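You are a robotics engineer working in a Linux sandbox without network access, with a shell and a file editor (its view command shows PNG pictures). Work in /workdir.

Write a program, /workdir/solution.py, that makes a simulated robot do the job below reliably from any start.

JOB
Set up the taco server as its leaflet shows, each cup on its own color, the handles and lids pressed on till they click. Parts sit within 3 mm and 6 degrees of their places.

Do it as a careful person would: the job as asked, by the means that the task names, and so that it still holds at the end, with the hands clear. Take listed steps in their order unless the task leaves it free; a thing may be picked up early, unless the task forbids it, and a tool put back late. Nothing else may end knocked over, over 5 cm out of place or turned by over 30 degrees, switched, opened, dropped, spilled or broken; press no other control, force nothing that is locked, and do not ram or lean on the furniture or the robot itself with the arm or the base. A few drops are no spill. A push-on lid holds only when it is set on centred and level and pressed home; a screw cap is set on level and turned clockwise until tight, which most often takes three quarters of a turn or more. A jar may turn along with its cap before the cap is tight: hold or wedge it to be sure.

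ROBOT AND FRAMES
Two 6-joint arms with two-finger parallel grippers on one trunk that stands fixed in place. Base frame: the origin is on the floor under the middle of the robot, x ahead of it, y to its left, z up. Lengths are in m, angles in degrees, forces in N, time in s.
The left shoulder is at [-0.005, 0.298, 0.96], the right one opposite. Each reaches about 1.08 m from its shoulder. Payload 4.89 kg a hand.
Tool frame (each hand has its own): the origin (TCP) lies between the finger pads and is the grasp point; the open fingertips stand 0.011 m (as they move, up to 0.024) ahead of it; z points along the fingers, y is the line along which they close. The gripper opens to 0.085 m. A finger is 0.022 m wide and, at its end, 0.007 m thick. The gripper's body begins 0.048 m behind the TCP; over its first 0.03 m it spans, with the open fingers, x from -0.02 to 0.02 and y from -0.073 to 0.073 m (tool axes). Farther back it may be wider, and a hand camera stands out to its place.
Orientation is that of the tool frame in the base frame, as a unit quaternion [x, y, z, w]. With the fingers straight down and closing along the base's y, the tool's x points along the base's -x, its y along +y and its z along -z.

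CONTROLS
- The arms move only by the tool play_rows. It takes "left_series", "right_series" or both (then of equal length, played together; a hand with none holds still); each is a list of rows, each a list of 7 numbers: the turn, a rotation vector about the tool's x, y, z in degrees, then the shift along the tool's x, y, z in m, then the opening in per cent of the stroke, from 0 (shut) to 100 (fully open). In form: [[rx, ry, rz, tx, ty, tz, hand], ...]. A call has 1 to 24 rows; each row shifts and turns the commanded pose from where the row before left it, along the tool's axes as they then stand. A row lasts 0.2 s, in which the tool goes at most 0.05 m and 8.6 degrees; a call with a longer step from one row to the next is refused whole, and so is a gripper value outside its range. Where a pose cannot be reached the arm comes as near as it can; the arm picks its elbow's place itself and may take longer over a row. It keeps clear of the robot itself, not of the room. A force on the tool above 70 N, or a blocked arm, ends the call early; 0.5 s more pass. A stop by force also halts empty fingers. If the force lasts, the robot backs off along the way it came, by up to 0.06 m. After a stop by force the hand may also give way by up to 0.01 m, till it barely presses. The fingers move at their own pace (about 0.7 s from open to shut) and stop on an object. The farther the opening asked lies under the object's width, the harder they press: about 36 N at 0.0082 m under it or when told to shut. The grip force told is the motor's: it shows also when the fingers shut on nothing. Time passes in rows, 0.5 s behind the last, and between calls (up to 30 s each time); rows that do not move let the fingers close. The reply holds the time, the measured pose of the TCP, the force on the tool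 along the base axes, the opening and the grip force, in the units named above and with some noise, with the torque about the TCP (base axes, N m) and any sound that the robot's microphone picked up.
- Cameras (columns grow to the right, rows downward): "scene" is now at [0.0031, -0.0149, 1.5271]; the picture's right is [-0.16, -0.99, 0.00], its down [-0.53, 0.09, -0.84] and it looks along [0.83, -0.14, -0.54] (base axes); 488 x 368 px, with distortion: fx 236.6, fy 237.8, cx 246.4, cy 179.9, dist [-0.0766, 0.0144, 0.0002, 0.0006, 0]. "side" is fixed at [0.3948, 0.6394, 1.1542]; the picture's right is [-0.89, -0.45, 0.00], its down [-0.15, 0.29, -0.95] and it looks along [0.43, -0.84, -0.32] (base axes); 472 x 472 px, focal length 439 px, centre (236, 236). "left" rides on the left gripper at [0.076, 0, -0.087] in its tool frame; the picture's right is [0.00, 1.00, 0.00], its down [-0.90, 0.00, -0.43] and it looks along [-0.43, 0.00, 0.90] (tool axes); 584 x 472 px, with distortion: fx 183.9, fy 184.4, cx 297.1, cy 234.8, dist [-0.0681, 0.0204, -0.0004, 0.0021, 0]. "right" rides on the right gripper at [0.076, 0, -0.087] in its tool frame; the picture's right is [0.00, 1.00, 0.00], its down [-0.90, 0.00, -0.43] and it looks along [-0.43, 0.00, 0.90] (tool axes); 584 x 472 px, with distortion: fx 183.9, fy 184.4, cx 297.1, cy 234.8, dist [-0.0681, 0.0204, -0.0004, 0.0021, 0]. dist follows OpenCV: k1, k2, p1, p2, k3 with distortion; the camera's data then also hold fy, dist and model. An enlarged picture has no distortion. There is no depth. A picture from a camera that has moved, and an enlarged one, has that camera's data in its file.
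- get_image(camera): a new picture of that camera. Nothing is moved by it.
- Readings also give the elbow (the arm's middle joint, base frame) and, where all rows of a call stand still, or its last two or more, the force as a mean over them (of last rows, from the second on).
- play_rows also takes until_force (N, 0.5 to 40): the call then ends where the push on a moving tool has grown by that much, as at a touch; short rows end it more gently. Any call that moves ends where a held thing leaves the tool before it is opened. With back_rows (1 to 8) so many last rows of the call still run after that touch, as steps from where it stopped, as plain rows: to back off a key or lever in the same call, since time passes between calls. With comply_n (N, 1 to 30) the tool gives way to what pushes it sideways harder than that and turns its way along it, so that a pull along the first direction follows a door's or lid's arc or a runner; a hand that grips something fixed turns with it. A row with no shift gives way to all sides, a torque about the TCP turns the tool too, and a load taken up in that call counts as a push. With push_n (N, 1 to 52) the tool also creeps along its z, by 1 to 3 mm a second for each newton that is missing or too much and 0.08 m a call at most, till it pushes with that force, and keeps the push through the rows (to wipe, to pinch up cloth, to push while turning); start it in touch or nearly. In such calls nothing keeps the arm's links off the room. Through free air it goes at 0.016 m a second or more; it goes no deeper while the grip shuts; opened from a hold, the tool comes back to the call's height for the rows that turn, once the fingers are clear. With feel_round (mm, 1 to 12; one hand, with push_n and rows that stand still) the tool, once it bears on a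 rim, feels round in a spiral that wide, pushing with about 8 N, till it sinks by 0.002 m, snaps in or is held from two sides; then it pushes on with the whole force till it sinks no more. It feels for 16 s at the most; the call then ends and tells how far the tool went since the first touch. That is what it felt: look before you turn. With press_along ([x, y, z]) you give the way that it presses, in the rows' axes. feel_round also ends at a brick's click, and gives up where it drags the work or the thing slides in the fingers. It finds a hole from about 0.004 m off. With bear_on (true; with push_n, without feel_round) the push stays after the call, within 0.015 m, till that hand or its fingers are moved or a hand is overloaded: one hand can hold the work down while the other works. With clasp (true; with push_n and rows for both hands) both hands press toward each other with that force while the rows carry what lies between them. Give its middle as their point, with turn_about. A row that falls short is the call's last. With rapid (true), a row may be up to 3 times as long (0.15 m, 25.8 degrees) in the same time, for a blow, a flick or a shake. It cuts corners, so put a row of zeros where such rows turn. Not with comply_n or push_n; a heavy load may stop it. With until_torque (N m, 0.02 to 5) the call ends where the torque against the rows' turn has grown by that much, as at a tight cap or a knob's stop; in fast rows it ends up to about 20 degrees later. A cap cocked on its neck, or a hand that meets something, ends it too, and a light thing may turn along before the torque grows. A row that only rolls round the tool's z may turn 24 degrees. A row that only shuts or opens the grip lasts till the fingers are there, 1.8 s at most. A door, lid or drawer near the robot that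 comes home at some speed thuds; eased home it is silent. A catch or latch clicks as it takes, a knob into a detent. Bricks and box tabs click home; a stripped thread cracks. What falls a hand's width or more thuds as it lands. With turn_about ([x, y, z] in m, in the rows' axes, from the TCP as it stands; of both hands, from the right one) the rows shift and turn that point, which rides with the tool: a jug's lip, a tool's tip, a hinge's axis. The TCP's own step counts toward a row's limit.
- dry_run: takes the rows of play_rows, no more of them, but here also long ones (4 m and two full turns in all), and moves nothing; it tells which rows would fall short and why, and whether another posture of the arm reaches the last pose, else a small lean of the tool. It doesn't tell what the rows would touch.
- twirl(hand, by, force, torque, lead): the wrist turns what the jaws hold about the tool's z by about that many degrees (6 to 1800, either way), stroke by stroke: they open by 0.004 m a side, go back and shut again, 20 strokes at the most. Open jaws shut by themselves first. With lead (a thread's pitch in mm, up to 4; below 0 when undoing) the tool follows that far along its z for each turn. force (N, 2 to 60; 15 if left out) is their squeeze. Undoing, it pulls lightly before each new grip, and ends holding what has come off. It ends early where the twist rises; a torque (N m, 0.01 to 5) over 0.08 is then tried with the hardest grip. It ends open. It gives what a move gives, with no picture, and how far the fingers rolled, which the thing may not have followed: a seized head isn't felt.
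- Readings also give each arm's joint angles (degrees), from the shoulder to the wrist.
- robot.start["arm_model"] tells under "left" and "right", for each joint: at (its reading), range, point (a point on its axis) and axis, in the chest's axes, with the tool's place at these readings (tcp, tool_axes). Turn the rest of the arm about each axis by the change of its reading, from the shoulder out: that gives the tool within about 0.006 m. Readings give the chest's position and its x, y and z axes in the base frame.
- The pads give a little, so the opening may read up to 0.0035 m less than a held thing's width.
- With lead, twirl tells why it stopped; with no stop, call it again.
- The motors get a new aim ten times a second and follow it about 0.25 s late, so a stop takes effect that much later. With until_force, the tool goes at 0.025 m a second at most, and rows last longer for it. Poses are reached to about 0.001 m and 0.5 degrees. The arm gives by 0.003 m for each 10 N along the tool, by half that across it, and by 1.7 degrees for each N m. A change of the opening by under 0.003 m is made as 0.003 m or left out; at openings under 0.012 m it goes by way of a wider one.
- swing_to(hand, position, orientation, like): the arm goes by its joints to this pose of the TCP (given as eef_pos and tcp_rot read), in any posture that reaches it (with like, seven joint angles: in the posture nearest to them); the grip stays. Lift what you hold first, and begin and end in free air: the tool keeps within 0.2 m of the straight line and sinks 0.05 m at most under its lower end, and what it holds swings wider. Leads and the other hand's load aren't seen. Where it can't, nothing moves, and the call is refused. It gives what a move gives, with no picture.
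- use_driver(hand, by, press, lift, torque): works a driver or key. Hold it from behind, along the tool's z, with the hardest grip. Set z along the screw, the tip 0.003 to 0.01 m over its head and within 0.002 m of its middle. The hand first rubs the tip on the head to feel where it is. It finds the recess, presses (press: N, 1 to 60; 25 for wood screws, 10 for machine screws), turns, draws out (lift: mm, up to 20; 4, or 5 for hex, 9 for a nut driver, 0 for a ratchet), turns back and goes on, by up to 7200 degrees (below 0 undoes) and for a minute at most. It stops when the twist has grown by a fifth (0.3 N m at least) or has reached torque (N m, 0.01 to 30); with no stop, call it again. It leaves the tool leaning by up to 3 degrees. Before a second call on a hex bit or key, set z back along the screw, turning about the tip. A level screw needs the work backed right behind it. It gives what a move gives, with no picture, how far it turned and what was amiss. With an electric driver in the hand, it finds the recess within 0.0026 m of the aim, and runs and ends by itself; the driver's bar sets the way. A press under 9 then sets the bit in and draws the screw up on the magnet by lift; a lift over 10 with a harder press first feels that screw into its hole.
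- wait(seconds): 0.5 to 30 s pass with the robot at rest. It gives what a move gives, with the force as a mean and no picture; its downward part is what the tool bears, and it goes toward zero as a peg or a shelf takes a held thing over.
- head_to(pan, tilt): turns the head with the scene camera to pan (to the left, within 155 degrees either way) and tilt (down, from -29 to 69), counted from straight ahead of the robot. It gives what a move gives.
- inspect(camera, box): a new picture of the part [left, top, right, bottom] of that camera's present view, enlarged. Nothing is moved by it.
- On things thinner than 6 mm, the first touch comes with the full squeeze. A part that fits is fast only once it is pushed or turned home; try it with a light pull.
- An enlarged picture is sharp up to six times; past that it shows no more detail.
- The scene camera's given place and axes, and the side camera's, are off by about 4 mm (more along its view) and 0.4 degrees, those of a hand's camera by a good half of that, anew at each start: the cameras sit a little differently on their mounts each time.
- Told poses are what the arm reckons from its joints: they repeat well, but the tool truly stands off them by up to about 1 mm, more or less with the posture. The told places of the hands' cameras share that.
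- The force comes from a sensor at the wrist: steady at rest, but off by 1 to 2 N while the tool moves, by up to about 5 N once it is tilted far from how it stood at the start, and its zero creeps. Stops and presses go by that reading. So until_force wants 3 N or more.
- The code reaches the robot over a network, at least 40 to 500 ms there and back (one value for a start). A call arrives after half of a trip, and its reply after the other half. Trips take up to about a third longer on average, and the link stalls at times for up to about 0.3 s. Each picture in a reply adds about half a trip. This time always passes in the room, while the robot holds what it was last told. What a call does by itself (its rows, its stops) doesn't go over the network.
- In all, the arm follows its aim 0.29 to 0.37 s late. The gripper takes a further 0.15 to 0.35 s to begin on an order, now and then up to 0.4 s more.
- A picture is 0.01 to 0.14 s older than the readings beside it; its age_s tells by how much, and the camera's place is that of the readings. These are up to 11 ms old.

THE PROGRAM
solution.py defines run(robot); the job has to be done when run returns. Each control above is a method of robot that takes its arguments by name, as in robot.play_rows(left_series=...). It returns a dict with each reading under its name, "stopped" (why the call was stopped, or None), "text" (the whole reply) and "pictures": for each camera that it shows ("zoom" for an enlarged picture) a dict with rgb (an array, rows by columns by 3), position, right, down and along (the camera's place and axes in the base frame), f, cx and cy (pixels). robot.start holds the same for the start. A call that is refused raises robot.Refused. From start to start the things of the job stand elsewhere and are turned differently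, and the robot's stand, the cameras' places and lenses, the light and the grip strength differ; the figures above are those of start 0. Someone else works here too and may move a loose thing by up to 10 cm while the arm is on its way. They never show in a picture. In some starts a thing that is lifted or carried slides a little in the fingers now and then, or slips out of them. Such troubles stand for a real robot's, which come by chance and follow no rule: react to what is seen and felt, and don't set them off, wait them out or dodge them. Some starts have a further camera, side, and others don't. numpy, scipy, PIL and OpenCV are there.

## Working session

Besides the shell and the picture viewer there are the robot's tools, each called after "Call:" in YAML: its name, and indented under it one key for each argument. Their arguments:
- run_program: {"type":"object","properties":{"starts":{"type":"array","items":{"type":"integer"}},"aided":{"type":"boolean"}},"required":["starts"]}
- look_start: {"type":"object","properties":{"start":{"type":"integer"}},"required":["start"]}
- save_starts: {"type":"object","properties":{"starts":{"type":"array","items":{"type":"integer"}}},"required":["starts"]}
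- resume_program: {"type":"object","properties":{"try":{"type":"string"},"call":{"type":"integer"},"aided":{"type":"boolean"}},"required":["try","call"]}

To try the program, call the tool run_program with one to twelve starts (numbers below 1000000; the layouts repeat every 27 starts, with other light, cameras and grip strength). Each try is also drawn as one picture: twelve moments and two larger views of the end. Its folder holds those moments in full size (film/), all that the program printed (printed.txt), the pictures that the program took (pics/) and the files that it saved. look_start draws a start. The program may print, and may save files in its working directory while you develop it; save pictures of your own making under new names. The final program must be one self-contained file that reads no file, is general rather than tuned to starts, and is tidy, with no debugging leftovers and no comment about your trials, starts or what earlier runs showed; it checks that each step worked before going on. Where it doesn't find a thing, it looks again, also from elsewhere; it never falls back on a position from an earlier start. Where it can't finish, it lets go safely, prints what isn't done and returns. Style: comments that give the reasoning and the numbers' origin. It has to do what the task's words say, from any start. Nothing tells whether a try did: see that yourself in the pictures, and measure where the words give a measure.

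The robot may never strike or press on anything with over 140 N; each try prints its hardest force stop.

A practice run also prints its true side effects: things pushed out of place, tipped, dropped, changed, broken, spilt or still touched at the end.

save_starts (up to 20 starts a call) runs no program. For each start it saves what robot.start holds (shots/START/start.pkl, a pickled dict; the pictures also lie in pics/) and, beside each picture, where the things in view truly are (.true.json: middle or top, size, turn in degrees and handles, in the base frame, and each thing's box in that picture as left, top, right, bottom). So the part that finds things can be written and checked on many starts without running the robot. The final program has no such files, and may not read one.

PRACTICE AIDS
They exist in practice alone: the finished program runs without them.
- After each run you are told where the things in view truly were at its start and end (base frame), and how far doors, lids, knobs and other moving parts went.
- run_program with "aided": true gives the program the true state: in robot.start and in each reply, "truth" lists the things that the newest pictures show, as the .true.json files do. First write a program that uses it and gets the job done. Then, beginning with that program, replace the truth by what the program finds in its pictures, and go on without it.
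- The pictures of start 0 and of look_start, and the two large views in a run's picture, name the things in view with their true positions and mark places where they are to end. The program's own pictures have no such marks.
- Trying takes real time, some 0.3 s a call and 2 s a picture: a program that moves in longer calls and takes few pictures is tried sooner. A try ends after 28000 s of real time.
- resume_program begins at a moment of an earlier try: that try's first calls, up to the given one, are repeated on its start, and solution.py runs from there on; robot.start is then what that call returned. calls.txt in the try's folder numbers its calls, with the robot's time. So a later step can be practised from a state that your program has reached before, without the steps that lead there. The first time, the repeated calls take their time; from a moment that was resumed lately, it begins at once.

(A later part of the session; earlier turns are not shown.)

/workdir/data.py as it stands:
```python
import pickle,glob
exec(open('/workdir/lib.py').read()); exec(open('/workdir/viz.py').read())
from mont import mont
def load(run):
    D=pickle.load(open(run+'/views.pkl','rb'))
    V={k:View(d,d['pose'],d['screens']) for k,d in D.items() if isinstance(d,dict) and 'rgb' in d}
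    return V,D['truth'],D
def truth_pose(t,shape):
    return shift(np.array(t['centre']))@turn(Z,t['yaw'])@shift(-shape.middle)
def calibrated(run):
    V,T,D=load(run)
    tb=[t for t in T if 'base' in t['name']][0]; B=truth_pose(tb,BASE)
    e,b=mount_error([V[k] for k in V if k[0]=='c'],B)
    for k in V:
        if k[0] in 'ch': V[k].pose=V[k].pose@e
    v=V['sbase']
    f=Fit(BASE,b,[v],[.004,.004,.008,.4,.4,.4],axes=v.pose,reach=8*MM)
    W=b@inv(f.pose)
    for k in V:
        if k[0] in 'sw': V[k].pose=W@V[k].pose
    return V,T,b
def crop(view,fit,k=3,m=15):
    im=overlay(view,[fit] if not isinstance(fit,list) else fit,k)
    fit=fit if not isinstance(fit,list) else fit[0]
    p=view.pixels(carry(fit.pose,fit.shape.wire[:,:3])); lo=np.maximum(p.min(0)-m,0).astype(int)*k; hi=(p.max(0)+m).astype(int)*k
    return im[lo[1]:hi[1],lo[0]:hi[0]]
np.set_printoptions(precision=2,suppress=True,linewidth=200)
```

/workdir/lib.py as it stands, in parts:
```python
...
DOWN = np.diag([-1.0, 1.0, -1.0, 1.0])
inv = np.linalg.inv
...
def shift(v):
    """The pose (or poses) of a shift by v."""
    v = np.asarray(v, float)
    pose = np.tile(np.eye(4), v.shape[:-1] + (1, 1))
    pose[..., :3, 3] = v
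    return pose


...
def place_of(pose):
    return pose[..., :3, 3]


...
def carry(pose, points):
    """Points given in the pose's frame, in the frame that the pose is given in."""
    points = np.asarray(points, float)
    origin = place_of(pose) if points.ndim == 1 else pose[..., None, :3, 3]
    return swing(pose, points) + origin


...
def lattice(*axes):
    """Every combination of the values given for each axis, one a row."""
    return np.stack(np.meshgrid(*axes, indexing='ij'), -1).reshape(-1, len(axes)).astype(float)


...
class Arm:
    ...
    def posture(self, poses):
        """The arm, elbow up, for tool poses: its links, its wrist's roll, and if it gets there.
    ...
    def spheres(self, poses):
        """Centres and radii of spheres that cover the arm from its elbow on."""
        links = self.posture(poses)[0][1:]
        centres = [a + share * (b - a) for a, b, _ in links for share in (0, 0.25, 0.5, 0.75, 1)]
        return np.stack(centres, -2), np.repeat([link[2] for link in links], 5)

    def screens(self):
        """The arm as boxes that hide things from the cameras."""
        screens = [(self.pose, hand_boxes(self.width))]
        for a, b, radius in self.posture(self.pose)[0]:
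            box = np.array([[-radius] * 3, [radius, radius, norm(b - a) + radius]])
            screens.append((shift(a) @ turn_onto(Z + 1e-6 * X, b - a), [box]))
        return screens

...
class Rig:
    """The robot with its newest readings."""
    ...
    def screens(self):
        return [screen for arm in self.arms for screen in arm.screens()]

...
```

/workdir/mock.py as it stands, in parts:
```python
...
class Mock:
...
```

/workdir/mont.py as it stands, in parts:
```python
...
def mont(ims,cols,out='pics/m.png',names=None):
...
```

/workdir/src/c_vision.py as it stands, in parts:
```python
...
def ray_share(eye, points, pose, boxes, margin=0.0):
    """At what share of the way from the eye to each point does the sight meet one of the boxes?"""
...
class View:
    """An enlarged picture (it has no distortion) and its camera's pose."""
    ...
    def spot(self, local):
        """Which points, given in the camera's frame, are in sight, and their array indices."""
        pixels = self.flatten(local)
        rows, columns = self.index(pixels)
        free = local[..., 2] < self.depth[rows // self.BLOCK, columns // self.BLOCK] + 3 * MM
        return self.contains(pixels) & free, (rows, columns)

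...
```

```bash
cd /workdir && cat src/d_search.py src/e_arm.py
```

```text
# --------------------------------------------------------------------------
# Finding parts in pictures
# --------------------------------------------------------------------------

def colour_share(colour, points, views):
    """For each of many sets of points, the share that has the colour where it is in sight."""
    right, seen = np.zeros((2, len(points)))
    middles = points.mean(1)
    for view in views:
        near = view.contains(view.pixels(middles))
        if near.any():
            shown, index = view.spot(carry(inv(view.pose), points[near].reshape(-1, 3)))
            seen[near] += shown.reshape(near.sum(), -1).mean(1)
            right[near] += (shown & view.colours[colour][index]).reshape(near.sum(), -1).mean(1)
    # What is barely in sight is not confirmed.
    return right / np.maximum(seen, 0.7 * min(len(views), 2))


def colour_match(shape, poses, views):
    """For each of many poses, how well the views confirm the part's colours, from 0 to 1."""
    shares = [colour_share(colour, carry(poses, points), views)
              for colour, points in shape.patches.items()]
    return np.prod(shares, 0) ** (1 / len(shares))


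def edge_match(shape, poses, views, tolerance, samples=60):
    """For each of many poses, the share of the wire model that lies near a matching edge."""
    wire = shape.wire[np.linspace(0, len(shape.wire) - 1, samples).astype(int)]
    hits, seen = np.zeros((2, len(poses)))
    middles = carry(poses, shape.middle)
    for view in views:
        near = view.contains(view.pixels(middles))
        if not near.any():
            continue
        points, side, facing = outline(wire, inv(view.pose) @ poses[near])
        shown, index = view.spot(points)
        shown &= facing
        sector = np.rint(heading(side) / 360 * View.DIRECTIONS).astype(int)
        rising, falling = [view.edge_distance[((sector + k) % View.DIRECTIONS, *index)]
                           for k in (0, View.DIRECTIONS // 2)]
        distance = np.minimum(np.where(wire[:, 14] > 0, 255, rising),
                              np.where(wire[:, 14] < 0, 255, falling))
        spread = np.maximum(tolerance * view.f / np.maximum(points[..., 2], 0.01), 1)
        hits[near] += (shown * np.exp(-0.5 * (distance / spread) ** 2)).sum(-1)
        seen[near] += shown.sum(-1)
    # A pose is not borne out by hiding most of the part.
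    return hits / (seen + 0.2 * samples)


def home_in(shape, poses, views, spread, axes=None, tries=400):
    """The best match near some poses, by ever narrower scatters round the best so far.

    spread holds six widths (three shifts, three turns) along the given axes.
    """
    chance = np.random.default_rng(0)
    axes = shift(carry(poses[0], shape.middle)) if axes is None else axes
    spread = np.asarray(spread, float)
    width = max(spread[:3].max(), np.radians(spread[3:].max()) * shape.radius)
    for share in (1, 0.6, 0.35, 0.2):
        scatter = axes @ motion(chance.normal(size=(tries, 6)) * spread * share) @ inv(axes)
        poses = np.concatenate([poses, scatter @ poses[chance.integers(len(poses), size=tries)]])
        match = edge_match(shape, poses, views, max(0.5 * width * share, 0.8 * MM))
        poses = poses[np.argsort(-match)[:tries // 40]]
    return poses[0]


def slid_home(shape, pose, views):
    """A long part's sides match wherever it lies along them: find where its ends match too."""
    length = np.eye(3)[np.argmax(np.diff(shape.bounds, axis=0)[0, :2])]
    poses = pose @ shift(span(0.5 * shape.radius, 0.5 * MM)[:, None] * length)
    return poses[np.argmax(edge_match(shape, poses, views, 1 * MM, len(shape.wire)))]


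def distinct(poses, shape, count):
    """The first few of the poses, leaving out those close to an earlier one."""
    ends = carry(poses, corners_of([shape.bounds]) if shape.round_about != 2 else [shape.middle])
    chosen, left = [], np.ones(len(poses), bool)
    while left.any() and len(chosen) < count:
        chosen.append(np.argmax(left))
        apart = norm(ends[:, :, None] - ends[chosen[-1]]).min(-1).max(-1)
        left &= apart > max(14 * MM, 0.2 * shape.radius)
    return poses[chosen]


def sunk_share(points, others, margin=-1 * MM):
    """For each set of points, the share that lies inside the boxes of other parts."""
    inside = np.zeros(points.shape[:-1], bool)
    for pose, boxes in others:
        local = carry(inv(pose), points.reshape(-1, 3)).reshape(points.shape)
        for low, high in boxes:
            inside |= ((local > low - margin) & (local < high + margin)).all(-1)
    return inside.mean(-1)


def candidates(shape, views, places, others, tolerance):
    """Poses in which the part may be resting at one of the places, the likeliest first."""
    yaws = np.arange(0, 360, min(np.degrees(2.5 * tolerance / shape.radius), 20))
    yaws = yaws[:1] if shape.round_about == 2 else yaws
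    colour, (anchor, *_) = next(iter(shape.patches.items()))
    poses = []
    for rest in shape.rests:
        over = carry(rest, anchor)
        seeds = places + over * Z
        seeds = seeds[colour_share(colour, seeds[:, None], views) > 0.55]
        seeds = seeds[sunk_share(seeds[:, None], others) == 0]
        seeds = shift(np.random.default_rng(0).permutation(seeds)[:10 ** 6 // (len(views) + 2) // len(yaws)])
        poses.append((seeds[:, None] @ turn(Z, yaws) @ shift(-over) @ rest).reshape(-1, 4, 4))
    poses = np.concatenate(poses)
    colours = colour_match(shape, poses, views)
    poses, colours = poses[colours > 0.6], colours[colours > 0.6]
    for samples, kept in ((20, 3000), (70, 1000)):
        best = np.argsort(-colours * edge_match(shape, poses, views, tolerance, samples))[:kept]
        poses, colours = poses[best], colours[best]
    return poses[sunk_share(carry(poses, shape.wire[::4, :3]), others) < 0.2]


def find(shape, views, places, count, others=(), hints=()):
    """Fits of such parts, resting at some of the places or as hinted, the clearest first.

    others holds the poses and boxes of the parts that are known already.
    """
    tolerance = max(3 * MM, 0.03 * shape.radius)  # about half the step between the poses tried
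    poses = distinct(candidates(shape, views, places, others, tolerance), shape, 2 * count + 8)
    spread = [tolerance, tolerance, 0, 0, 0, np.degrees(tolerance / shape.radius)]
    slack = [tolerance, tolerance, 0.3 * MM, 0.5, 0.5, 5]
    fits = []
    for i, pose in enumerate([*hints, *poses]):
        near = [view for view in views if view.contains(view.pixels(carry(pose, shape.middle)))]
        pose = home_in(shape, pose[None], near, spread, tries=160) if i >= len(hints) else pose
        fit = Fit(shape, pose, near, slack, reach=0.6 * tolerance, screens=others)
        if fit.score < 0.2:
            continue
        pose = slid_home(shape, fit.pose, near)
        fit = max((Fit(shape, pose @ twin, near, slack, reach=2 * MM, screens=others)
                   for twin in shape.twins), key=lambda fit: fit.score)
        in_sight = np.any([trace.shown for trace in fit.traces], 0).mean()
        fit.score *= colour_match(shape, fit.pose[None], near)[0] * min(in_sight / 0.5, 1)
        fit.score *= 1.4 if i < len(hints) else 1
        fits.append(fit)
    found = []
    for fit in sorted(fits, key=lambda fit: -fit.score):
        taken = [(other.pose, [shape.bounds]) for other in found]
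        if sunk_share(carry(fit.pose, shape.wire[:, :3]), taken, 0.1 * shape.radius) < 0.25:
            found.append(fit)
    return found


# --------------------------------------------------------------------------
# The robot
# --------------------------------------------------------------------------

STROKE = 85.3 * MM
PAD_HALF_WIDTH = 11 * MM
ROW_SHIFT, ROW_TURN, ROWS_A_CALL = 0.04, 8.0, 24  # a little under what play_rows allows


def tip_ahead(opening):
    """How far the fingertips stand ahead of the TCP: they swing on links 57 mm long."""
    return np.sqrt(0.057 ** 2 - (opening / 2 - 0.006) ** 2) - 0.0325


def hand_boxes(opening):
    """Boxes round the gripper in the tool's frame, as measured in pictures of it."""
    tip, half = tip_ahead(opening) / MM, opening / 2 / MM
    boxes = [((-19, -48 - 0.7 * half, tip - 75), (19, 48 + 0.7 * half, tip - 60)),  # links
             ((-20, -64 - 0.3 * half, -100), (20, 64 + 0.3 * half, tip - 75)),
             ((-38, -38, -220), (38, 38, -90)),    # body
             ((-56, -17, -126), (-30, 17, -80)),   # the box on its back
             ((84, -17, -125), (100, 17, -82)),    # camera
             ((38, -17, -125), (84, 17, -91))]
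    for side in (1, -1):
        for wide, inner, outer, back, front in ((11, 0, 6.5, 38, 0),      # pad
                                                (7.5, 6.5, 13.5, 45, 7),  # its carrier
                                                (14, 0, 32, 60, 42)):     # knuckle
            low, high = sorted((side * (half + inner), side * (half + outer)))
            boxes.append(((-wide, low, tip - back), (wide, high, tip - front)))
    return np.array(boxes) * MM


def between(start, end, step=ROW_SHIFT, long_way=False):
    """Poses from start (left out) to end, at most one row apart.

    The turn about the vertical is made on its own, so that what is held stays upright.
    """
    change = end[:3, :3] @ start[:3, :3].T
    yaw = np.degrees(np.arctan2(change[1, 0] - change[0, 1], change[0, 0] + change[1, 1]))
    rest = six_of(turn(Z, -yaw) @ end @ inv(start))[3:]
    yaw -= long_way * np.copysign(360, yaw)
    way = place_of(end) - place_of(start)
    count = int(max(norm(way) / step, np.hypot(yaw, norm(rest)) / ROW_TURN)) + 1
    share = np.arange(1, count + 1) / count
    return moved_to(turn(Z, yaw * share) @ turn(rest, share) @ start,
                    place_of(start) + share[:, None] * way)


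class Camera:
    """A camera's lens and place, so as to ask for the enlarged picture of some points."""

    SHARPEST = 6  # an enlarged picture gains no detail past this

    def __init__(self, rig, name, picture, carrier=lambda: np.eye(4)):
        self.rig, self.name, self.lens, self.carrier = rig, name, picture, carrier
        self.size = np.array(picture['rgb'].shape[1::-1])
        self.mount = inv(carrier()) @ camera_pose(picture)
        self.error = np.eye(4)  # from its told pose to its true one

    def view(self, points):
        lens = self.lens
        local = carry(inv(self.carrier() @ self.mount @ self.error), points)
        flat = np.clip(local[:, :2] / np.maximum(local[:, 2:], 0.01), -2, 2)
        k1, k2 = lens.get('dist', (0, 0))[:2]
        square = dot(flat, flat)[:, None]
        pixels = (lens['cx'], lens['cy']) + lens['f'] * flat * (1 + square * (k1 + k2 * square))
        low, high = np.clip([pixels.min(0), pixels.max(0)], 0, self.size)
        half = max(((high - low) / self.size).max(), 1 / self.SHARPEST) * self.size / 2
        middle = np.clip((low + high) / 2, half, self.size - half)
        box = [int(round(v)) for v in (*(middle - half), *(middle + half))]
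        picture = self.rig.robot.inspect(camera=self.name, box=box)['pictures']['zoom']
        return View(picture, camera_pose(picture) @ self.error, self.rig.screens())


class Arm:
    """One arm with its gripper and its camera."""

    LEAST_ELBOW = 9    # nearer to full stretch the arm follows its rows badly
    WRIST_RANGE = 171  # its stop is at 175

    def __init__(self, rig, side):
        self.rig, self.side = rig, side
        model = rig.robot.start['arm_model'][side]
        joints = np.array(model['point']) + rig.readings['chest position']
        across, tool = unit(model['axis'][1]), unit(model['axis'][6])
        self.root = joints[0]
        self.upper = norm(np.cross(joints[3] - joints[1], across))
        self.fore = norm(np.cross(joints[4] - joints[3], across))
        # The upper arm, the forearm and the hand each swing in a plane of their own.
        self.planes = (joints[[1, 3, 5]] - self.root) @ across
        to_tcp = np.array(model['tcp']) - model['point'][5]
        self.wrist_link, self.hand_length = norm(np.cross(to_tcp, tool)), abs(to_tcp @ tool)
        self.opening = self.width  # as last asked for
        self.camera = Camera(rig, side, rig.robot.start['pictures'][side], lambda: self.pose)
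        self.calibrated = False

    def reading(self, name):
        return self.rig.readings[f'{self.side}_{name}']

    @property
    def pose(self):
        pose = shift(self.reading('eef_pos'))
        pose[:3, :3] = Rotation.from_quat(self.reading('tcp_rot')).as_matrix()
        return pose

    @property
    def width(self):
        return self.reading('width')

    def posture(self, poses):
        """The arm, elbow up, for tool poses: its links, its wrist's roll, and if it gets there.

        A link is a capsule: two ends and a radius.
        """
        tcp, along = place_of(poses), poses[..., :3, 2]
        hand = tcp - self.hand_length * along
        away = hand - self.root
        distance = np.maximum(norm(away[..., :2]), 0.15)
        bearing = np.radians(heading(away)) - np.arcsin(self.planes[2] / distance)
        out = np.stack([np.cos(bearing), np.sin(bearing), 0 * bearing], -1)
        across = np.cross(Z, out)
        link = unit(np.cross(along, across))
        middle = hand - self.wrist_link * link
        wrist = middle + (self.planes[1] - self.planes[2]) * across
        far, high = dot(wrist - self.root, out), (wrist - self.root)[..., 2]
        stretch = np.hypot(far, high)
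        bend = (stretch ** 2 - self.upper ** 2 - self.fore ** 2) / (2 * self.upper * self.fore)
        rise = np.arctan2(high, far) + np.arccos(np.clip(
            (stretch ** 2 + self.upper ** 2 - self.fore ** 2) / (2 * stretch * self.upper), -1, 1))
        upper = self.upper * (np.cos(rise)[..., None] * out + np.sin(rise)[..., None] * Z)
        shoulder = self.root + self.planes[0] * across
        elbow = self.root + self.planes[1] * across + upper
        back = -poses[..., :3, 0]
        roll = np.degrees(np.arctan2(dot(np.cross(link, back), along), dot(link, back)))
        reached = ((bend < np.cos(np.radians(self.LEAST_ELBOW))) & (far > 0.1)
                   & (np.abs(roll) < self.WRIST_RANGE) & (np.abs(dot(along, across)) < 0.9))
        links = [(shoulder, shoulder + upper, 0.07), (shoulder + upper, elbow, 0.07),
                 (elbow, wrist, 0.05), (wrist + 0.02 * unit(wrist - middle), middle, 0.045),
                 (middle - 0.02 * link, hand, 0.045), (hand - 0.02 * along, tcp - 0.17 * along, 0.04)]
        return links, roll, reached

    def spheres(self, poses):
        """Centres and radii of spheres that cover the arm from its elbow on."""
        links = self.posture(poses)[0][1:]
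        centres = [a + share * (b - a) for a, b, _ in links for share in (0, 0.25, 0.5, 0.75, 1)]
        return np.stack(centres, -2), np.repeat([link[2] for link in links], 5)

    def screens(self):
        """The arm as boxes that hide things from the cameras."""
        screens = [(self.pose, hand_boxes(self.width))]
        for a, b, radius in self.posture(self.pose)[0]:
            box = np.array([[-radius] * 3, [radius, radius, norm(b - a) + radius]])
            screens.append((shift(a) @ turn_onto(Z + 1e-6 * X, b - a), [box]))
        return screens

    def play(self, steps, **options):
        """Play steps of six numbers (shift, turn). Gives the reason of a stop, if any."""
        hand = float(np.clip(100 * self.opening / STROKE, 0, 100))
        rows = [[*map(float, step[3:]), *map(float, step[:3]), hand] for step in steps]
        for first in range(0, len(rows), ROWS_A_CALL):
            series = {f'{self.side}_series': rows[first:first + ROWS_A_CALL]}
            stopped = self.rig.note(self.rig.robot.play_rows(**series, **options))
            if stopped:
                return stopped
        return None

    def follow(self, poses, settle=1, **options):
        path = [self.pose, *poses]
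        steps = [six_of(inv(a) @ b) for a, b in zip(path, path[1:])]
        return self.play(steps + [np.zeros(6)] * settle, **options)

    def move(self, pose, step=0.02, **options):
        return self.follow(between(self.pose, pose, step), **options)

    def nudge(self, way, step=0.02, **options):
        return self.move(shift(way) @ self.pose, step, **options)

    def jaws(self, opening):
        self.opening = opening
        return self.play([np.zeros(6)])


class Rig:
    """The robot with its newest readings."""

    def __init__(self, robot):
        self.robot = robot
        self.readings = dict(robot.start)
        self.sounds = []
        self.arms = [Arm(self, 'right'), Arm(self, 'left')]
        self.head = Camera(self, 'scene', robot.start['pictures']['scene'])

    def note(self, reply):
        self.readings.update(reply)
        if reply.get('heard'):
            self.sounds.append(str(reply['heard']))
        return reply.get('stopped')

    def screens(self):
        return [screen for arm in self.arms for screen in arm.screens()]

    def other(self, arm):
        return self.arms[arm is self.arms[0]]

    def face(self, point):
        """Turn the head to a point."""
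        way = point - place_of(self.head.mount)
        tilt = np.clip(90 - angle_between(way, -Z), 0, 68)
        self.note(self.robot.head_to(pan=float(heading(way)), tilt=float(tilt)))
        self.head.mount = camera_pose(self.robot.get_image(camera='scene')['pictures']['scene'])
```

```bash
cd /workdir && cat src/f_room.py && cat t13.py t13.sh && cat dev_collect.py
```

```text
# --------------------------------------------------------------------------
# The table, what stands on it, and ways through it
# --------------------------------------------------------------------------

CELL = 4 * MM


def skin(shape):
    """Points on a part's surface, each with a radius, for keeping clear of it."""
    points = [np.c_[shape.wire[:, :3], np.abs(shape.wire[:, 12])]]
    for low, high in shape.solids:
        top = lattice(*[np.linspace(a, b, int((b - a) / (6 * MM)) + 2)
                        for a, b in zip(low[:2], high[:2])], high[2:])
        if shape.round_about == 2:
            top = top[norm(top[:, :2]) <= high[0]]
        points.append(np.c_[top, np.zeros(len(top))])
    return np.vstack(points)


def gap_to(cloud, pose, boxes, enough):
    """The least distance from boxes at a pose to the cloud, or enough if it is more."""
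    local = carry(inv(pose), cloud[:, :3])
    reach = enough + cloud[:, 3:]
    near = ((local > boxes[:, 0].min(0) - reach) & (local < boxes[:, 1].max(0) + reach)).all(1)
    if not near.any():
        return enough
    beyond = np.maximum(boxes[:, 0] - local[near, None], local[near, None] - boxes[:, 1])
    distance = norm(np.maximum(beyond, 0)) + np.minimum(beyond.max(-1), 0)
    return min(enough, (distance.min(1) - cloud[near, 3]).min())


class Part:
    """One part of the kit and where it was last seen."""

    def __init__(self, shape, pose):
        self.shape, self.pose = shape, pose
        self.skin = skin(shape)
        self.seat = None  # its place in the base's frame, once it sits there

    @property
    def middle(self):
        return carry(self.pose, self.shape.middle)

    def cloud(self, pose=None):
        return np.c_[carry(self.pose if pose is None else pose, self.skin[:, :3]), self.skin[:, 3]]

    def surround(self, margin):
        """The corners of a box round the part, for aiming a camera."""
        return carry(self.pose, corners_of([self.shape.bounds + [[-margin], [margin]]]))


class Room:
    """The table top as a grid of cells, the parts on it, and the walls along its far edges."""

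    GRID_X, GRID_Y = np.arange(0.3, 1.5, CELL), np.arange(-1.2, 0.9, CELL)
    LEAFLET_SLOPE, LEAFLET_HEIGHT = 2.4, 0.3  # they lean back by about 25 degrees
    # Unknown things are at least as high as the parts' holders, and mostly lower than this.
    CLUTTER_LOW, CLUTTER_HIGH = 17 * MM, 45 * MM

    def __init__(self, rig, height):
        self.rig, self.height = rig, height
        self.parts = []
        self.walls = []  # (a point on it, its normal into the room)
        self.leaflets = self.clutter = np.zeros((0, 4))
        self.top = self.bare = np.zeros((len(self.GRID_X), len(self.GRID_Y)), bool)

    @property
    def cells(self):
        return lattice(self.GRID_X, self.GRID_Y, [self.height]).reshape(*self.top.shape, 3)

    def find_edges(self, view):
        """Outline the table. Its back and its right end are taken for walls."""
        shown, index = view.spot(carry(inv(view.pose), self.cells))
        table = ndimage.binary_opening(shown & view.colours['table'][index], iterations=4)
        labels, _ = ndimage.label(table)
        sizes = np.bincount(labels[table])
        table &= sizes[labels] > 0.1 * sizes.max()
        corners = cv2.boxPoints(cv2.minAreaRect(self.cells[table][:, :2].astype(np.float32)))
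        corners = np.c_[corners, np.zeros(4)]
        sides = [((a + b) / 2, unit(corners.mean(0) - (a + b) / 2))
                 for a, b in zip(corners, np.roll(corners, 1, 0))]
        self.top = np.all([(self.cells - point) @ normal > 0 for point, normal in sides], 0)
        self.walls = [max(sides, key=lambda side: side[1] @ way) for way in (Y, -X)]

    def find_clutter(self, views):
        """Map all that is neither bare table nor a known part."""
        bare, covered, pale = np.zeros((3, *self.top.shape), bool)
        for view in views:
            shown, index = view.spot(carry(inv(view.pose), self.cells))
            shown &= self.top
            bare |= shown & view.colours['table'][index]
            known = np.zeros(view.clear.shape, np.uint8)
            for part in self.parts:
                for box in part.shape.solids:
                    corners = carry(part.pose, corners_of([box + [[-5 * MM], [5 * MM]]]))
                    pixels = view.pixels(corners).clip(-1e4, 1e4)
                    cv2.fillConvexPoly(known, cv2.convexHull(pixels.astype(np.int32)), 1)
            shown &= known[index] == 0
            covered |= shown
            pale |= shown & ~view.colours['wood'][index]
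        # Stray bluish pixels on white paper are no table.
        self.bare = ndimage.binary_opening(bare, iterations=2)
        self.bare |= bare & ndimage.binary_dilation(self.bare, iterations=4)
        covered &= ~self.bare
        # A leaflet is a wide sheet that hides the table right to its back edge.
        sheets = ndimage.binary_opening(ndimage.binary_fill_holes(covered & pale), np.ones((3, 3)))
        sheets = ndimage.binary_opening(
            ndimage.binary_closing(sheets, np.ones((1, 15))) & ~self.bare, np.ones((25, 12)))
        depth = np.cumsum(sheets, 0) * CELL
        sheets &= depth < 0.2
        points = self.cells[sheets]
        points[:, 2] += np.minimum(self.LEAFLET_SLOPE * depth[sheets], self.LEAFLET_HEIGHT)
        self.leaflets = np.c_[points, np.zeros(len(points))]
        inland = ndimage.binary_erosion(self.top, iterations=3)
        points = self.cells[ndimage.binary_opening(covered & ~bare & inland & (depth == 0))]
        self.clutter = np.c_[points, np.zeros(len(points))]

    def obstacles(self, but=None, clutter=CLUTTER_HIGH):
        return np.vstack([self.leaflets, self.clutter + (0, 0, clutter, 0),
                          *[part.cloud() for part in self.parts if part is not but]])

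    def screens(self, but=None):
        return [(part.pose, part.shape.solids) for part in self.parts if part is not but]

    def allows(self, arm, poses, mind_other=False):
        """Which tool poses does the arm reach without coming near a wall (or the other arm)?"""
        allowed = arm.posture(poses)[2]
        centres, radii = arm.spheres(poses)
        hand = carry(poses, corners_of(hand_boxes(STROKE)[:6]))
        for point, normal in self.walls:
            allowed = allowed & ((centres - point) @ normal > radii + 0.02).all(-1)
            allowed = allowed & ((hand - point) @ normal > 0.004).all(-1)
        if mind_other:
            other = self.rig.other(arm)
            theirs = np.vstack([other.spheres(other.pose)[0], place_of(other.pose)])
            ours = np.concatenate([centres, hand], -2)
            allowed = allowed & (norm(ours[..., None, :] - theirs) > 0.13).all((-1, -2))
        return allowed

    def clearance(self, pose, opening, cloud, enough, load=None):
        """The gap round the hand (and its load: a shape and its pose in the hand), up to enough."""
        bodies = [(pose, hand_boxes(opening))]
        if load:
            bodies.append((pose @ load[1], np.array(load[0].solids)))
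        return min(min(gap_to(cloud, *body, enough),
                       carry(body[0], corners_of(body[1]))[:, 2].min() - self.height)
                   for body in bodies)

    def raised(self, arm, pose, height):
        """The pose lifted to that height, and drawn toward the shoulder if it has to be."""
        pose = shift(Z * max(0.0, height - pose[2, 3])) @ pose
        inward = unit((arm.root - place_of(pose)) * (1, 1, 0))
        poses = shift(np.arange(0, 0.1, 0.005)[:, None] * inward) @ pose
        return poses[np.argmax(self.allows(arm, poses))]

    def route(self, arm, goal, cloud, load=None):
        """The lowest way to the goal that passes everything by 2 cm: up, across and down."""
        start, room = arm.pose, 0.02
        opening = max(arm.width, arm.opening)
        needed = [min(self.clearance(end, opening, cloud, room, load) - 2 * MM, 0.01)
                  for end in (start, goal)]
        # Halfway out from the shoulder the hand can take any orientation.
        roomy = arm.root + (0.6, -0.4 * arm.root[1], 0)
        for height in max(start[2, 3], goal[2, 3]) + np.arange(0, 0.25, 0.02):
            up, over = self.raised(arm, start, height), self.raised(arm, goal, height)
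            middle = np.r_[roomy[:2], height]
            for stops, long_way in itertools.product(
                    ([up, over], [moved_to(up, middle), moved_to(over, middle)]), (False, True)):
                legs = [(start, up, needed[0]), (up, stops[0], room), (*stops, room),
                        (stops[1], over, room), (over, goal, needed[1])]
                legs = [(between(a, b, long_way=long_way and i == 2), gap)
                        for i, (a, b, gap) in enumerate(legs) if not np.allclose(a, b, atol=1e-5)]
                path = np.concatenate([start[None]] + [poses for poses, _ in legs])
                # The first rows may still be leaving a tight spot.
                if (self.allows(arm, path[2:], mind_other=True).all()
                        and np.abs(np.diff(arm.posture(path)[1])).max(initial=0) < 90
                        and all(self.clearance(pose, opening, cloud, gap, load) >= gap
                                for poses, gap in legs[::-1] for pose in poses)):
                    return path[1:]
        raise Setback(f'the {arm.side} arm finds no clear way')

    def lookout(self, arm, point, distance, toward=-Z, spins=(0, 45, -45, 90, -90)):
        """A tool pose from which the hand's camera sees a point, as nearly along toward as can be."""
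        out = unit((point - arm.root) * (1, 1, 0))
        spin, lean, sway, off_axis = lattice(spins, range(0, 50, 10), (0, 15, -15, 30, -30),
                                             (-15, -5, 5, 15)).T
        poses = (turn(np.cross(out, Z), lean) @ turn(out, sway) @ turn_onto(-Z, toward)
                 @ turn(Z, spin) @ DOWN)
        # The fingers come into the picture 30 degrees off the tool's axis.
        sight = np.einsum('nij,nj->ni', poses[:, :3, :3], swing(turn(-Y, off_axis), Z))
        poses = moved_to(poses, point - distance * sight - swing(poses, place_of(arm.camera.mount)))
        cost = (angle_between(sight, toward) + 0.1 * np.abs(spin - spins[0])
                + 0.2 * (lean + np.abs(sway)) + 0.5 * np.abs(off_axis - 5))
        cost[~self.allows(arm, poses)] = np.inf
        cloud = self.obstacles()
        for i in np.argsort(cost):
            if np.isfinite(cost[i]) and self.clearance(poses[i], STROKE, cloud, 0.02) >= 0.02:
                return poses[i]
        raise Setback(f'the {arm.side} camera finds no place to look from')


from data import *
import sys,time
KIT=[(LEAFLET,2,'leaf'),(BASE,1,'base'),(BOARD,1,'board'),(DIVIDER,4,'div'),(SHELL,3,'shell'),(SPOON,3,'spoon'),(CUPS['red'],1,'salsa'),(CUPS['green'],1,'guac'),(CUPS['white'],1,'sour'),(ROD,1,'rod'),(HANDLE,2,'handle'),(LID,3,'lid')]
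for run in sys.argv[1:]:
    V,T,b=calibrated(run); room=Room(None,b[2,3]-.02); room.find_edges(V['wide'])
    views=[V[k] for k in V if k[0] in 'sh' and k!='sbase']; print(run); out=[]; scr=[]; H={}
    for sh,n,nm in KIT:
        t=time.time(); F=find(sh,[V['wide']] if sh is LEAFLET else views,room.cells[room.top],n,scr,H.get(sh,()))
        new=[(f.pose,sh.solids) for f in F[:n]]; scr+=new
        for v in views: v.block(new)
        if sh is BOARD:
            P=F[0].pose; print('  board yaw',heading(P[:3,0]).round()); H={ROD:[P@shift(np.array(BOARD_ROD)*MM)],SPOON:[P@shift(np.array([x,18,-15])*MM) for x in BOARD_SPOONS],HANDLE:[P@shift(np.array([x,18,0])*MM)@turn(Z,90) for x in BOARD_HANDLES]}
        err=[min([norm(carry(f.pose,sh.middle)-t_['centre'])*1e3 for f in F[:n]]+[999]) for t_ in T if nm in t_['name']]
        print('  %-9s'%sh.name,np.array([f.score for f in F[:n]]),'|',np.array([f.score for f in F[n:n+2]]),'err',np.array(err).round(1),'%.1fs'%(time.time()-t), [int(heading(f.pose[:3,0])) for f in F[:n]] if sh in (DIVIDER,SPOON) else '')
        out+=[(sh.name,f.pose) for f in F[:n]]
    pickle.dump(out,open(run+'/found.pkl','wb'))
(python3 t13.py runs/010_start0 runs/013_start{2,9,11} > o1.txt 2>&1 &  python3 t13.py runs/013_start{1,7,13,17} > o2.txt 2>&1; wait); cat o1.txt o2.txt | grep -v "^runs" | sort -s -k1,1 > o.txt
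import pickle
def run(robot):
    rig=Rig(robot); R,L=rig.arms
    truth=robot.start['truth']; tb=[t for t in truth if 'base' in t['name']][0]
    B=shift(np.array(tb['centre'])+[0,0,0.01])@turn(Z,tb['yaw'])
    out={'truth':truth,'model':robot.start['arm_model']}
    def keep(name,v):
        out[name]=dict(rgb=v.rgb.astype(np.uint8),f=v.f,cx=v.centre[0]+.5,cy=v.centre[1]+.5,pose=v.pose,screens=v.screens,q=R.reading('joint angles'))
        return v
    L.move(shift([0.45,0.5,1.05])@DOWN,0.04)
    R.move(shift([0.36,-0.42,0.86])@DOWN,0.04)
    rig.face(place_of(B)+[0.05,0,0])
    room=Room(rig,0.74); room.parts.append(Part(BASE,B))
    room.find_edges(keep('wide',rig.head.view(lattice((0.5,1.4),(-1.1,0.5),[0.74]))))
    room.leaflets=np.array([(1.01+h/2.4,y,.74+h,0) for h in np.arange(0,.3,.01) for y in np.arange(-.65,.45,.01)])
    keep('sbase',rig.head.view(room.parts[0].surround(0.02)))
    y0=room.walls[0][0][1]; y1=B[1,3]+0.55
    ys=np.linspace(y0,y1,5); 
    for i in range(4):
        for j,xs in enumerate([(0.58,0.9),(0.85,1.17)]):
            keep(f's{i}{j}',rig.head.view(lattice(xs,(ys[i]-0.02,ys[i+1]+0.02),[0.74,0.8])))
    def go(T):
        try: s=R.follow(room.route(R,T,room.obstacles()),settle=2)
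        except Setback: print('noway'); return
        e=six_of(inv(T)@R.pose)
        if s or norm(e[:3])>0.003: print('OFF',s,e)
    for k,(spin,tilt,d) in enumerate([(0,(0,-25),.24),(0,(0,0),.23),(150,(15,0),.24),(-150,(-15,0),.24)]):
        go(room.lookout(R,place_of(B),d,swing(turn(np.r_[tilt,0]),-Z),(spin,)))
        keep(f'c{k}',R.camera.view(room.parts[0].surround(0.01)))
    for i in range(4):
        for j in ((0,1) if i%2==0 else (1,0)):
            c=np.array([(0.73,0.99)[j],(ys[i]+ys[i+1])/2,0.74])
            go(room.lookout(R,c,0.33))
            keep(f'h{i}{j}',R.camera.view(c+lattice((-.16,.16),(-.18,.18),[0.03])))
    pickle.dump(out,open('views.pkl','wb'))
```

```bash
cd /workdir && cat data.py viz.py mock.py build.py mont.py; ls runs shots
```

```text
import pickle,glob
exec(open('/workdir/lib.py').read()); exec(open('/workdir/viz.py').read())
from mont import mont
def load(run):
    D=pickle.load(open(run+'/views.pkl','rb'))
    V={k:View(d,d['pose'],d['screens']) for k,d in D.items() if isinstance(d,dict) and 'rgb' in d}
    return V,D['truth'],D
def truth_pose(t,shape):
    return shift(np.array(t['centre']))@turn(Z,t['yaw'])@shift(-shape.middle)
def calibrated(run):
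    V,T,D=load(run)
    tb=[t for t in T if 'base' in t['name']][0]; B=truth_pose(tb,BASE)
    e,b=mount_error([V[k] for k in V if k[0]=='c'],B)
    for k in V:
        if k[0] in 'ch': V[k].pose=V[k].pose@e
    v=V['sbase']
    f=Fit(BASE,b,[v],[.004,.004,.008,.4,.4,.4],axes=v.pose,reach=8*MM)
    W=b@inv(f.pose)
    for k in V:
        if k[0] in 'sw': V[k].pose=W@V[k].pose
    return V,T,b
def crop(view,fit,k=3,m=15):
    im=overlay(view,[fit] if not isinstance(fit,list) else fit,k)
    fit=fit if not isinstance(fit,list) else fit[0]
    p=view.pixels(carry(fit.pose,fit.shape.wire[:,:3])); lo=np.maximum(p.min(0)-m,0).astype(int)*k; hi=(p.max(0)+m).astype(int)*k
    return im[lo[1]:hi[1],lo[0]:hi[0]]
np.set_printoptions(precision=2,suppress=True,linewidth=200)
def overlay(view,fits,k=1):
    im=cv2.resize(view.rgb.astype(np.uint8),None,fx=k,fy=k,interpolation=cv2.INTER_CUBIC)
    for fit in fits:
        for tr,h in zip(fit.traces,fit.hits):
            if tr.view is view:
                for p,q in zip((view.pixels(carry(fit.pose,tr.points))+0.5)*k-0.5,h):
                    cv2.circle(im,(int(p[0]*16),int(p[1]*16)),16,(0,255,0) if q>0.5 else (255,0,255),-1,cv2.LINE_AA,4)
    return im
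def room_map(room,k=2):
    im=np.zeros(room.top.shape+(3,),np.uint8); im[room.top]=60; im[room.bare]=(0,0,160)
    def put(p,c):
        i=np.rint((p[:,0]-room.GRID_X[0])/CELL).astype(int).clip(0,im.shape[0]-1); j=np.rint((p[:,1]-room.GRID_Y[0])/CELL).astype(int).clip(0,im.shape[1]-1); im[i,j]=c
    put(room.clutter,(255,0,0)); put(room.leaflets,(255,255,255))
    for p in room.parts: put(p.cloud(),(0,255,0))
    return cv2.resize(np.ascontiguousarray(im[60:260,80:440][::-1,::-1]),None,fx=k,fy=k,interpolation=cv2.INTER_NEAREST)
def crops(shape,pose,views,n=5,size=300):
    c=carry(pose,shape.middle); out=[]
    near=[v for v in views if v.contains(v.pixels(c))]
    for v in near[-n:]:
        tr=Trace(shape,pose,v,2*MM); h=tr.pull(np.zeros(len(tr.points)),.6*MM)[2]
        k=size/(2.8*shape.radius*tr.scale); p=v.pixels(c)
        M=np.array([[k,0,size/2-k*p[0]],[0,k,size/2-k*p[1]]])
        im=cv2.warpAffine(v.rgb.astype(np.uint8),M,(size,size),flags=cv2.INTER_CUBIC)
        for q,a in zip(tr.pixels@M[:,:2].T+M[:,2],h): cv2.circle(im,(int(q[0]*16),int(q[1]*16)),14,(0,255,0) if a>.5 else (255,0,255),-1,cv2.LINE_AA,4)
        cv2.putText(im,'%.2f c%.2f'%(h.mean() if len(h) else 0,colour_match(shape,pose[None],[v])[0]),(3,size-5),0,.45,(255,255,0))
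        out.append(im)
    return out+[np.zeros((size,size,3),np.uint8)]*(n-len(out))
from data import *
class Mock:
    Refused=ValueError
    def __init__(s,n=0):
        s.start=pickle.load(open(f'/workdir/shots/{n}/start.pkl','rb')); s.r={k:v for k,v in s.start.items() if k!='pictures'}; s.rows=0
    def play_rows(s,**k):
        for side in ('left','right'):
            if side+'_series' in k:
                P=shift(s.r[side+'_eef_pos']); P[:3,:3]=Rotation.from_quat(s.r[side+'_tcp_rot']).as_matrix()
                for r in k[side+'_series']:
                    assert norm(r[:3])<=8.6 and norm(r[3:6])<=.05
                    P=P@motion(np.r_[r[3:6],r[:3]]); s.r[side+'_width']=r[6]/100*STROKE; s.rows+=1
                s.r[side+'_eef_pos']=P[:3,3]; s.r[side+'_tcp_rot']=Rotation.from_matrix(P[:3,:3]).as_quat()
        return dict(s.r,stopped=None)
import glob,sys
s=''.join(open(f).read() for f in sorted(glob.glob('/workdir/src/[a-y]_*.py')))
open('/workdir/lib.py','w').write(s)
if len(sys.argv)>1:
    extra=''.join('\n\n'+open(f).read() for f in sys.argv[1:] if f!='final')
    open('/workdir/solution.py','w').write(s.rstrip()+'\n'+extra)
import sys,pickle,numpy as np,cv2
from PIL import Image
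def mont(ims,cols,out='pics/m.png',names=None):
    H=max(i.shape[0] for i in ims);W=max(i.shape[1] for i in ims)
    rows=-(-len(ims)//cols); M=np.zeros((rows*H,cols*W,3),np.uint8)
    for k,i in enumerate(ims):
        if i.ndim==2: i=np.dstack([i]*3)
        i=np.ascontiguousarray(i.astype(np.uint8)).copy()
        if names: cv2.putText(i,str(names[k]),(4,14),0,0.5,(255,255,0),1)
        M[k//cols*H:k//cols*H+i.shape[0],k%cols*W:k%cols*W+i.shape[1]]=i
    Image.fromarray(M).save(out)
if __name__=='__main__':
    P=pickle.load(open(sys.argv[1]+'/pics.pkl','rb'))
    n=sys.argv[3:] or list(P)
    mont([P[k]['rgb'] for k in n],int(sys.argv[2]),names=n)
runs:
002_start1
003_start1
004_start4
005_start4
006_start4
007_start4
008_start31
009_start31
009_start58
009_start85
010_start0
011_start0
013_start1
013_start11
013_start13
013_start17
013_start2
013_start7
013_start9

shots:
0
1
10
11
12
13
14
15
16
17
18
19
2
3
4
5
6
7
8
9
```

View /workdir/start0/pics/000_scene.png

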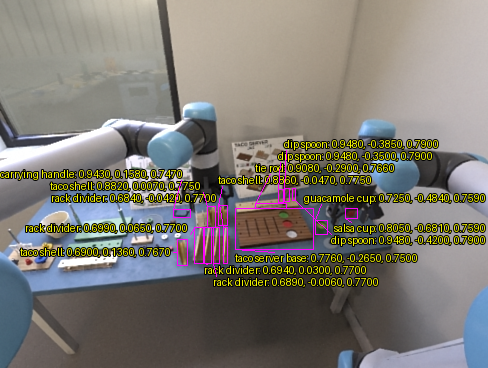

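```bash
cd /workdir && cat > t18.py <<'E'
from data import *
ims=[];names=[]
for run in ['runs/010_start0']+['runs/013_start%d'%k for k in (2,9,11)]:
    V,T,D=load(run)
    ims.append(V['wide'].rgb); names.append(run); print(V['wide'].rgb.shape, V['h00'].rgb.shape)
mont(ims,2,names=names)
E
python3 build.py && python3 t18.py
```

```text
(372, 488, 3) (475, 584, 3)
(372, 488, 3) (475, 584, 3)
(372, 488, 3) (475, 584, 3)
(372, 488, 3) (475, 584, 3)
```

View /workdir/pics/m.png

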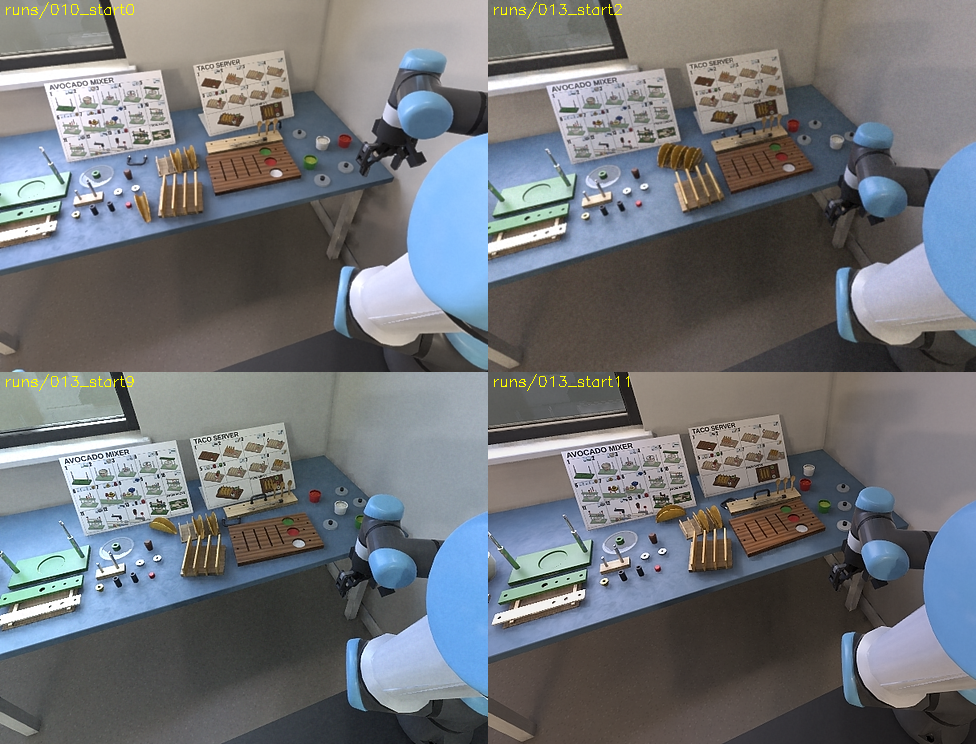

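```bash
cd /workdir && cat > t19.py <<'E'
from mock import *
for n in range(0,20,2):
    m=Mock(n); print(n,np.array(m.start['left_eef_pos']),np.array(m.start['right_eef_pos']),m.start['chest position'],m.start['head pan, tilt'],np.array(m.start['right_joint angles']).round())
V,T,D=load('runs/013_start2'); d=D['wide']
rig=Rig(Mock(2)); R,L=rig.arms
cells=lattice(np.arange(.58,1.2,.02),np.arange(-.86,.3,.02),[.74])
for p in [(.42,-.5,1.0),(.36,-.42,.86),(.33,-.15,.78),(.36,-.2,.85),(.38,-.25,.85),(.33,-.2,.9),(.3,-.15,.9),(.4,-.3,.8),(.3,-.2,.85)]:
    P=shift(p)@DOWN; rig.readings['right_eef_pos']=p
    v=View(d,d['pose'],R.screens()); s,_=v.spot(carry(inv(v.pose),cells))
    print(p,(~s).sum(),R.posture(P)[1:], R.posture(P)[0][2][:2])
E
python3 t19.py
```

```text
0 [0.56 0.   1.08] [ 0.46 -0.4   1.05] [0.0, -0.0001, 0.96] [-9.5, 32.5] [-17. -15.   0. 116. 101.  90. -17.]
2 [ 0.56 -0.    1.01] [ 0.55 -0.57  1.07] [0.0001, 0.0001, 0.96] [-21.0, 43.7] [-33.   2.   0. 100. 102.  90. -33.]
4 [0.56 0.07 1.09] [ 0.61 -0.44  1.02] [-0.0001, -0.0001, 0.96] [-16.6, 44.2] [-16.   8.   0. 100. 108.  90. -16.]
6 [0.56 0.04 1.09] [ 0.52 -0.46  1.05] [0.0, -0.0, 0.9599] [-21.0, 45.1] [-22.  -5.   0. 109. 104.  90. -22.]
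8 [0.56 0.03 1.02] [ 0.58 -0.53  1.03] [-0.0, 0.0, 0.9599] [-18.1, 40.4] [-27.   6.   0. 101. 107.  90. -27.]
10 [ 0.56 -0.05  1.05] [ 0.56 -0.47  1.04] [-0.0001, -0.0, 0.96] [-18.8, 43.9] [-21.   1.   0. 104. 106.  90. -21.]
12 [0.56 0.06 1.08] [ 0.48 -0.45  1.06] [0.0, 0.0, 0.96] [-9.6, 48.0] [-23. -12.   0. 112. 100.  90. -23.]
14 [ 0.65 -0.01  0.99] [ 0.53 -0.54  1.02] [0.0002, 0.0, 0.9601] [-18.4, 42.3] [-30.  -0.   0. 109. 109.  90. -30.]
16 [0.56 0.07 1.07] [ 0.55 -0.53  1.03] [-0.0, -0.0, 0.9598] [-22.0, 45.1] [-28.   1.   0. 105. 106.  90. -28.]
18 [0.64 0.06 0.99] [ 0.42 -0.42  1.09] [-0.0, -0.0001, 0.96] [-19.4, 42.9] [-22. -22.   0. 116.  94.  90. -22.]
(0.42, -0.5, 1.0) 109 (np.float64(-33.85502663892912), np.True_) (array([-0.04, -0.34,  1.36]), array([ 0.27, -0.55,  1.24]))
(0.36, -0.42, 0.86) 175 (np.float64(-26.55415590235812), np.True_) (array([-0.04, -0.36,  1.37]), array([ 0.21, -0.49,  1.1 ]))
(0.33, -0.15, 0.78) 191 (np.float64(24.450944676697787), np.True_) (array([ 0.14, -0.38,  1.38]), array([ 0.29, -0.31,  1.02]))
(0.36, -0.2, 0.85) 322 (np.float64(15.13357005465782), np.True_) (array([ 0.04, -0.42,  1.38]), array([ 0.3 , -0.35,  1.09]))
(0.38, -0.25, 0.85) 319 (np.float64(6.264432029561291), np.True_) (array([ 0.03, -0.42,  1.38]), array([ 0.29, -0.39,  1.09]))
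(0.33, -0.2, 0.9) 408 (np.float64(16.53741838377383), np.True_) (array([-0.03, -0.44,  1.37]), array([ 0.27, -0.35,  1.14]))
(0.3, -0.15, 0.9) 385 (np.float64(26.589052823721644), np.True_) (array([-0.01, -0.45,  1.38]), array([ 0.27, -0.31,  1.14]))
(0.4, -0.3, 0.8) 250 (np.float64(-2.3915293366563253), np.True_) (array([ 0.1 , -0.41,  1.38]), array([ 0.29, -0.42,  1.04]))
(0.3, -0.2, 0.85) 141 (np.float64(18.198224859173408), np.True_) (array([-0.01, -0.44,  1.38]), array([ 0.24, -0.35,  1.09]))
```

```bash
cd /workdir && cat > t19.py <<'E'
from mock import *
V,T,D=load('runs/013_start2'); d=D['wide']
rig=Rig(Mock(2)); R,L=rig.arms
cells=lattice(np.arange(.62,1.16,.02),np.arange(-.82,.25,.02),[.75])
out=[]
for p in lattice(np.arange(.25,.55,.04),np.arange(-.6,.1,.05),np.arange(.6,1.15,.08)):
    P=shift(p)@DOWN; rig.readings['right_eef_pos']=p
    if not R.posture(P)[2]: continue
    c,r=R.spheres(P)
    if (c[:,1]-r).min()<-.72: continue
    h=np.min([ray_share(place_of(d['pose']),cells,*s) for s in R.screens()],0)<1
    out.append((h.sum(),*p,(c[:,1]-r).min()))
print(np.array(sorted(out))[:25])
E
python3 t19.py
```

```text
[[ 0.    0.25 -0.25  0.76 -0.48]
 [ 0.    0.25 -0.25  0.84 -0.51]
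 [ 0.    0.25 -0.2   0.76 -0.46]
 [ 0.    0.25 -0.2   0.84 -0.52]
 [ 0.    0.25 -0.15  0.84 -0.51]
 [ 0.    0.29 -0.5   1.   -0.55]
 [ 1.    0.29 -0.5   0.92 -0.55]
 [ 1.    0.29 -0.5   1.08 -0.55]
 [ 4.    0.29 -0.6   0.68 -0.71]
 [10.    0.33 -0.5   0.92 -0.58]
 [10.    0.33 -0.5   1.   -0.58]
 [10.    0.33 -0.5   1.08 -0.58]
 [11.    0.25 -0.1   0.84 -0.49]
 [16.    0.25 -0.15  0.76 -0.44]
 [16.    0.33 -0.6   0.68 -0.69]
 [17.    0.25 -0.6   0.76 -0.65]
 [18.    0.37 -0.5   1.08 -0.6 ]
 [19.    0.29 -0.55  1.08 -0.59]
 [19.    0.41 -0.5   1.08 -0.61]
 [20.    0.33 -0.55  1.08 -0.61]
 [21.    0.29 -0.25  0.76 -0.47]
 [22.    0.45 -0.5   1.08 -0.62]
 [23.    0.37 -0.55  1.08 -0.62]
 [24.    0.29 -0.6   0.76 -0.65]
 [26.    0.45 -0.55  1.08 -0.65]]
```

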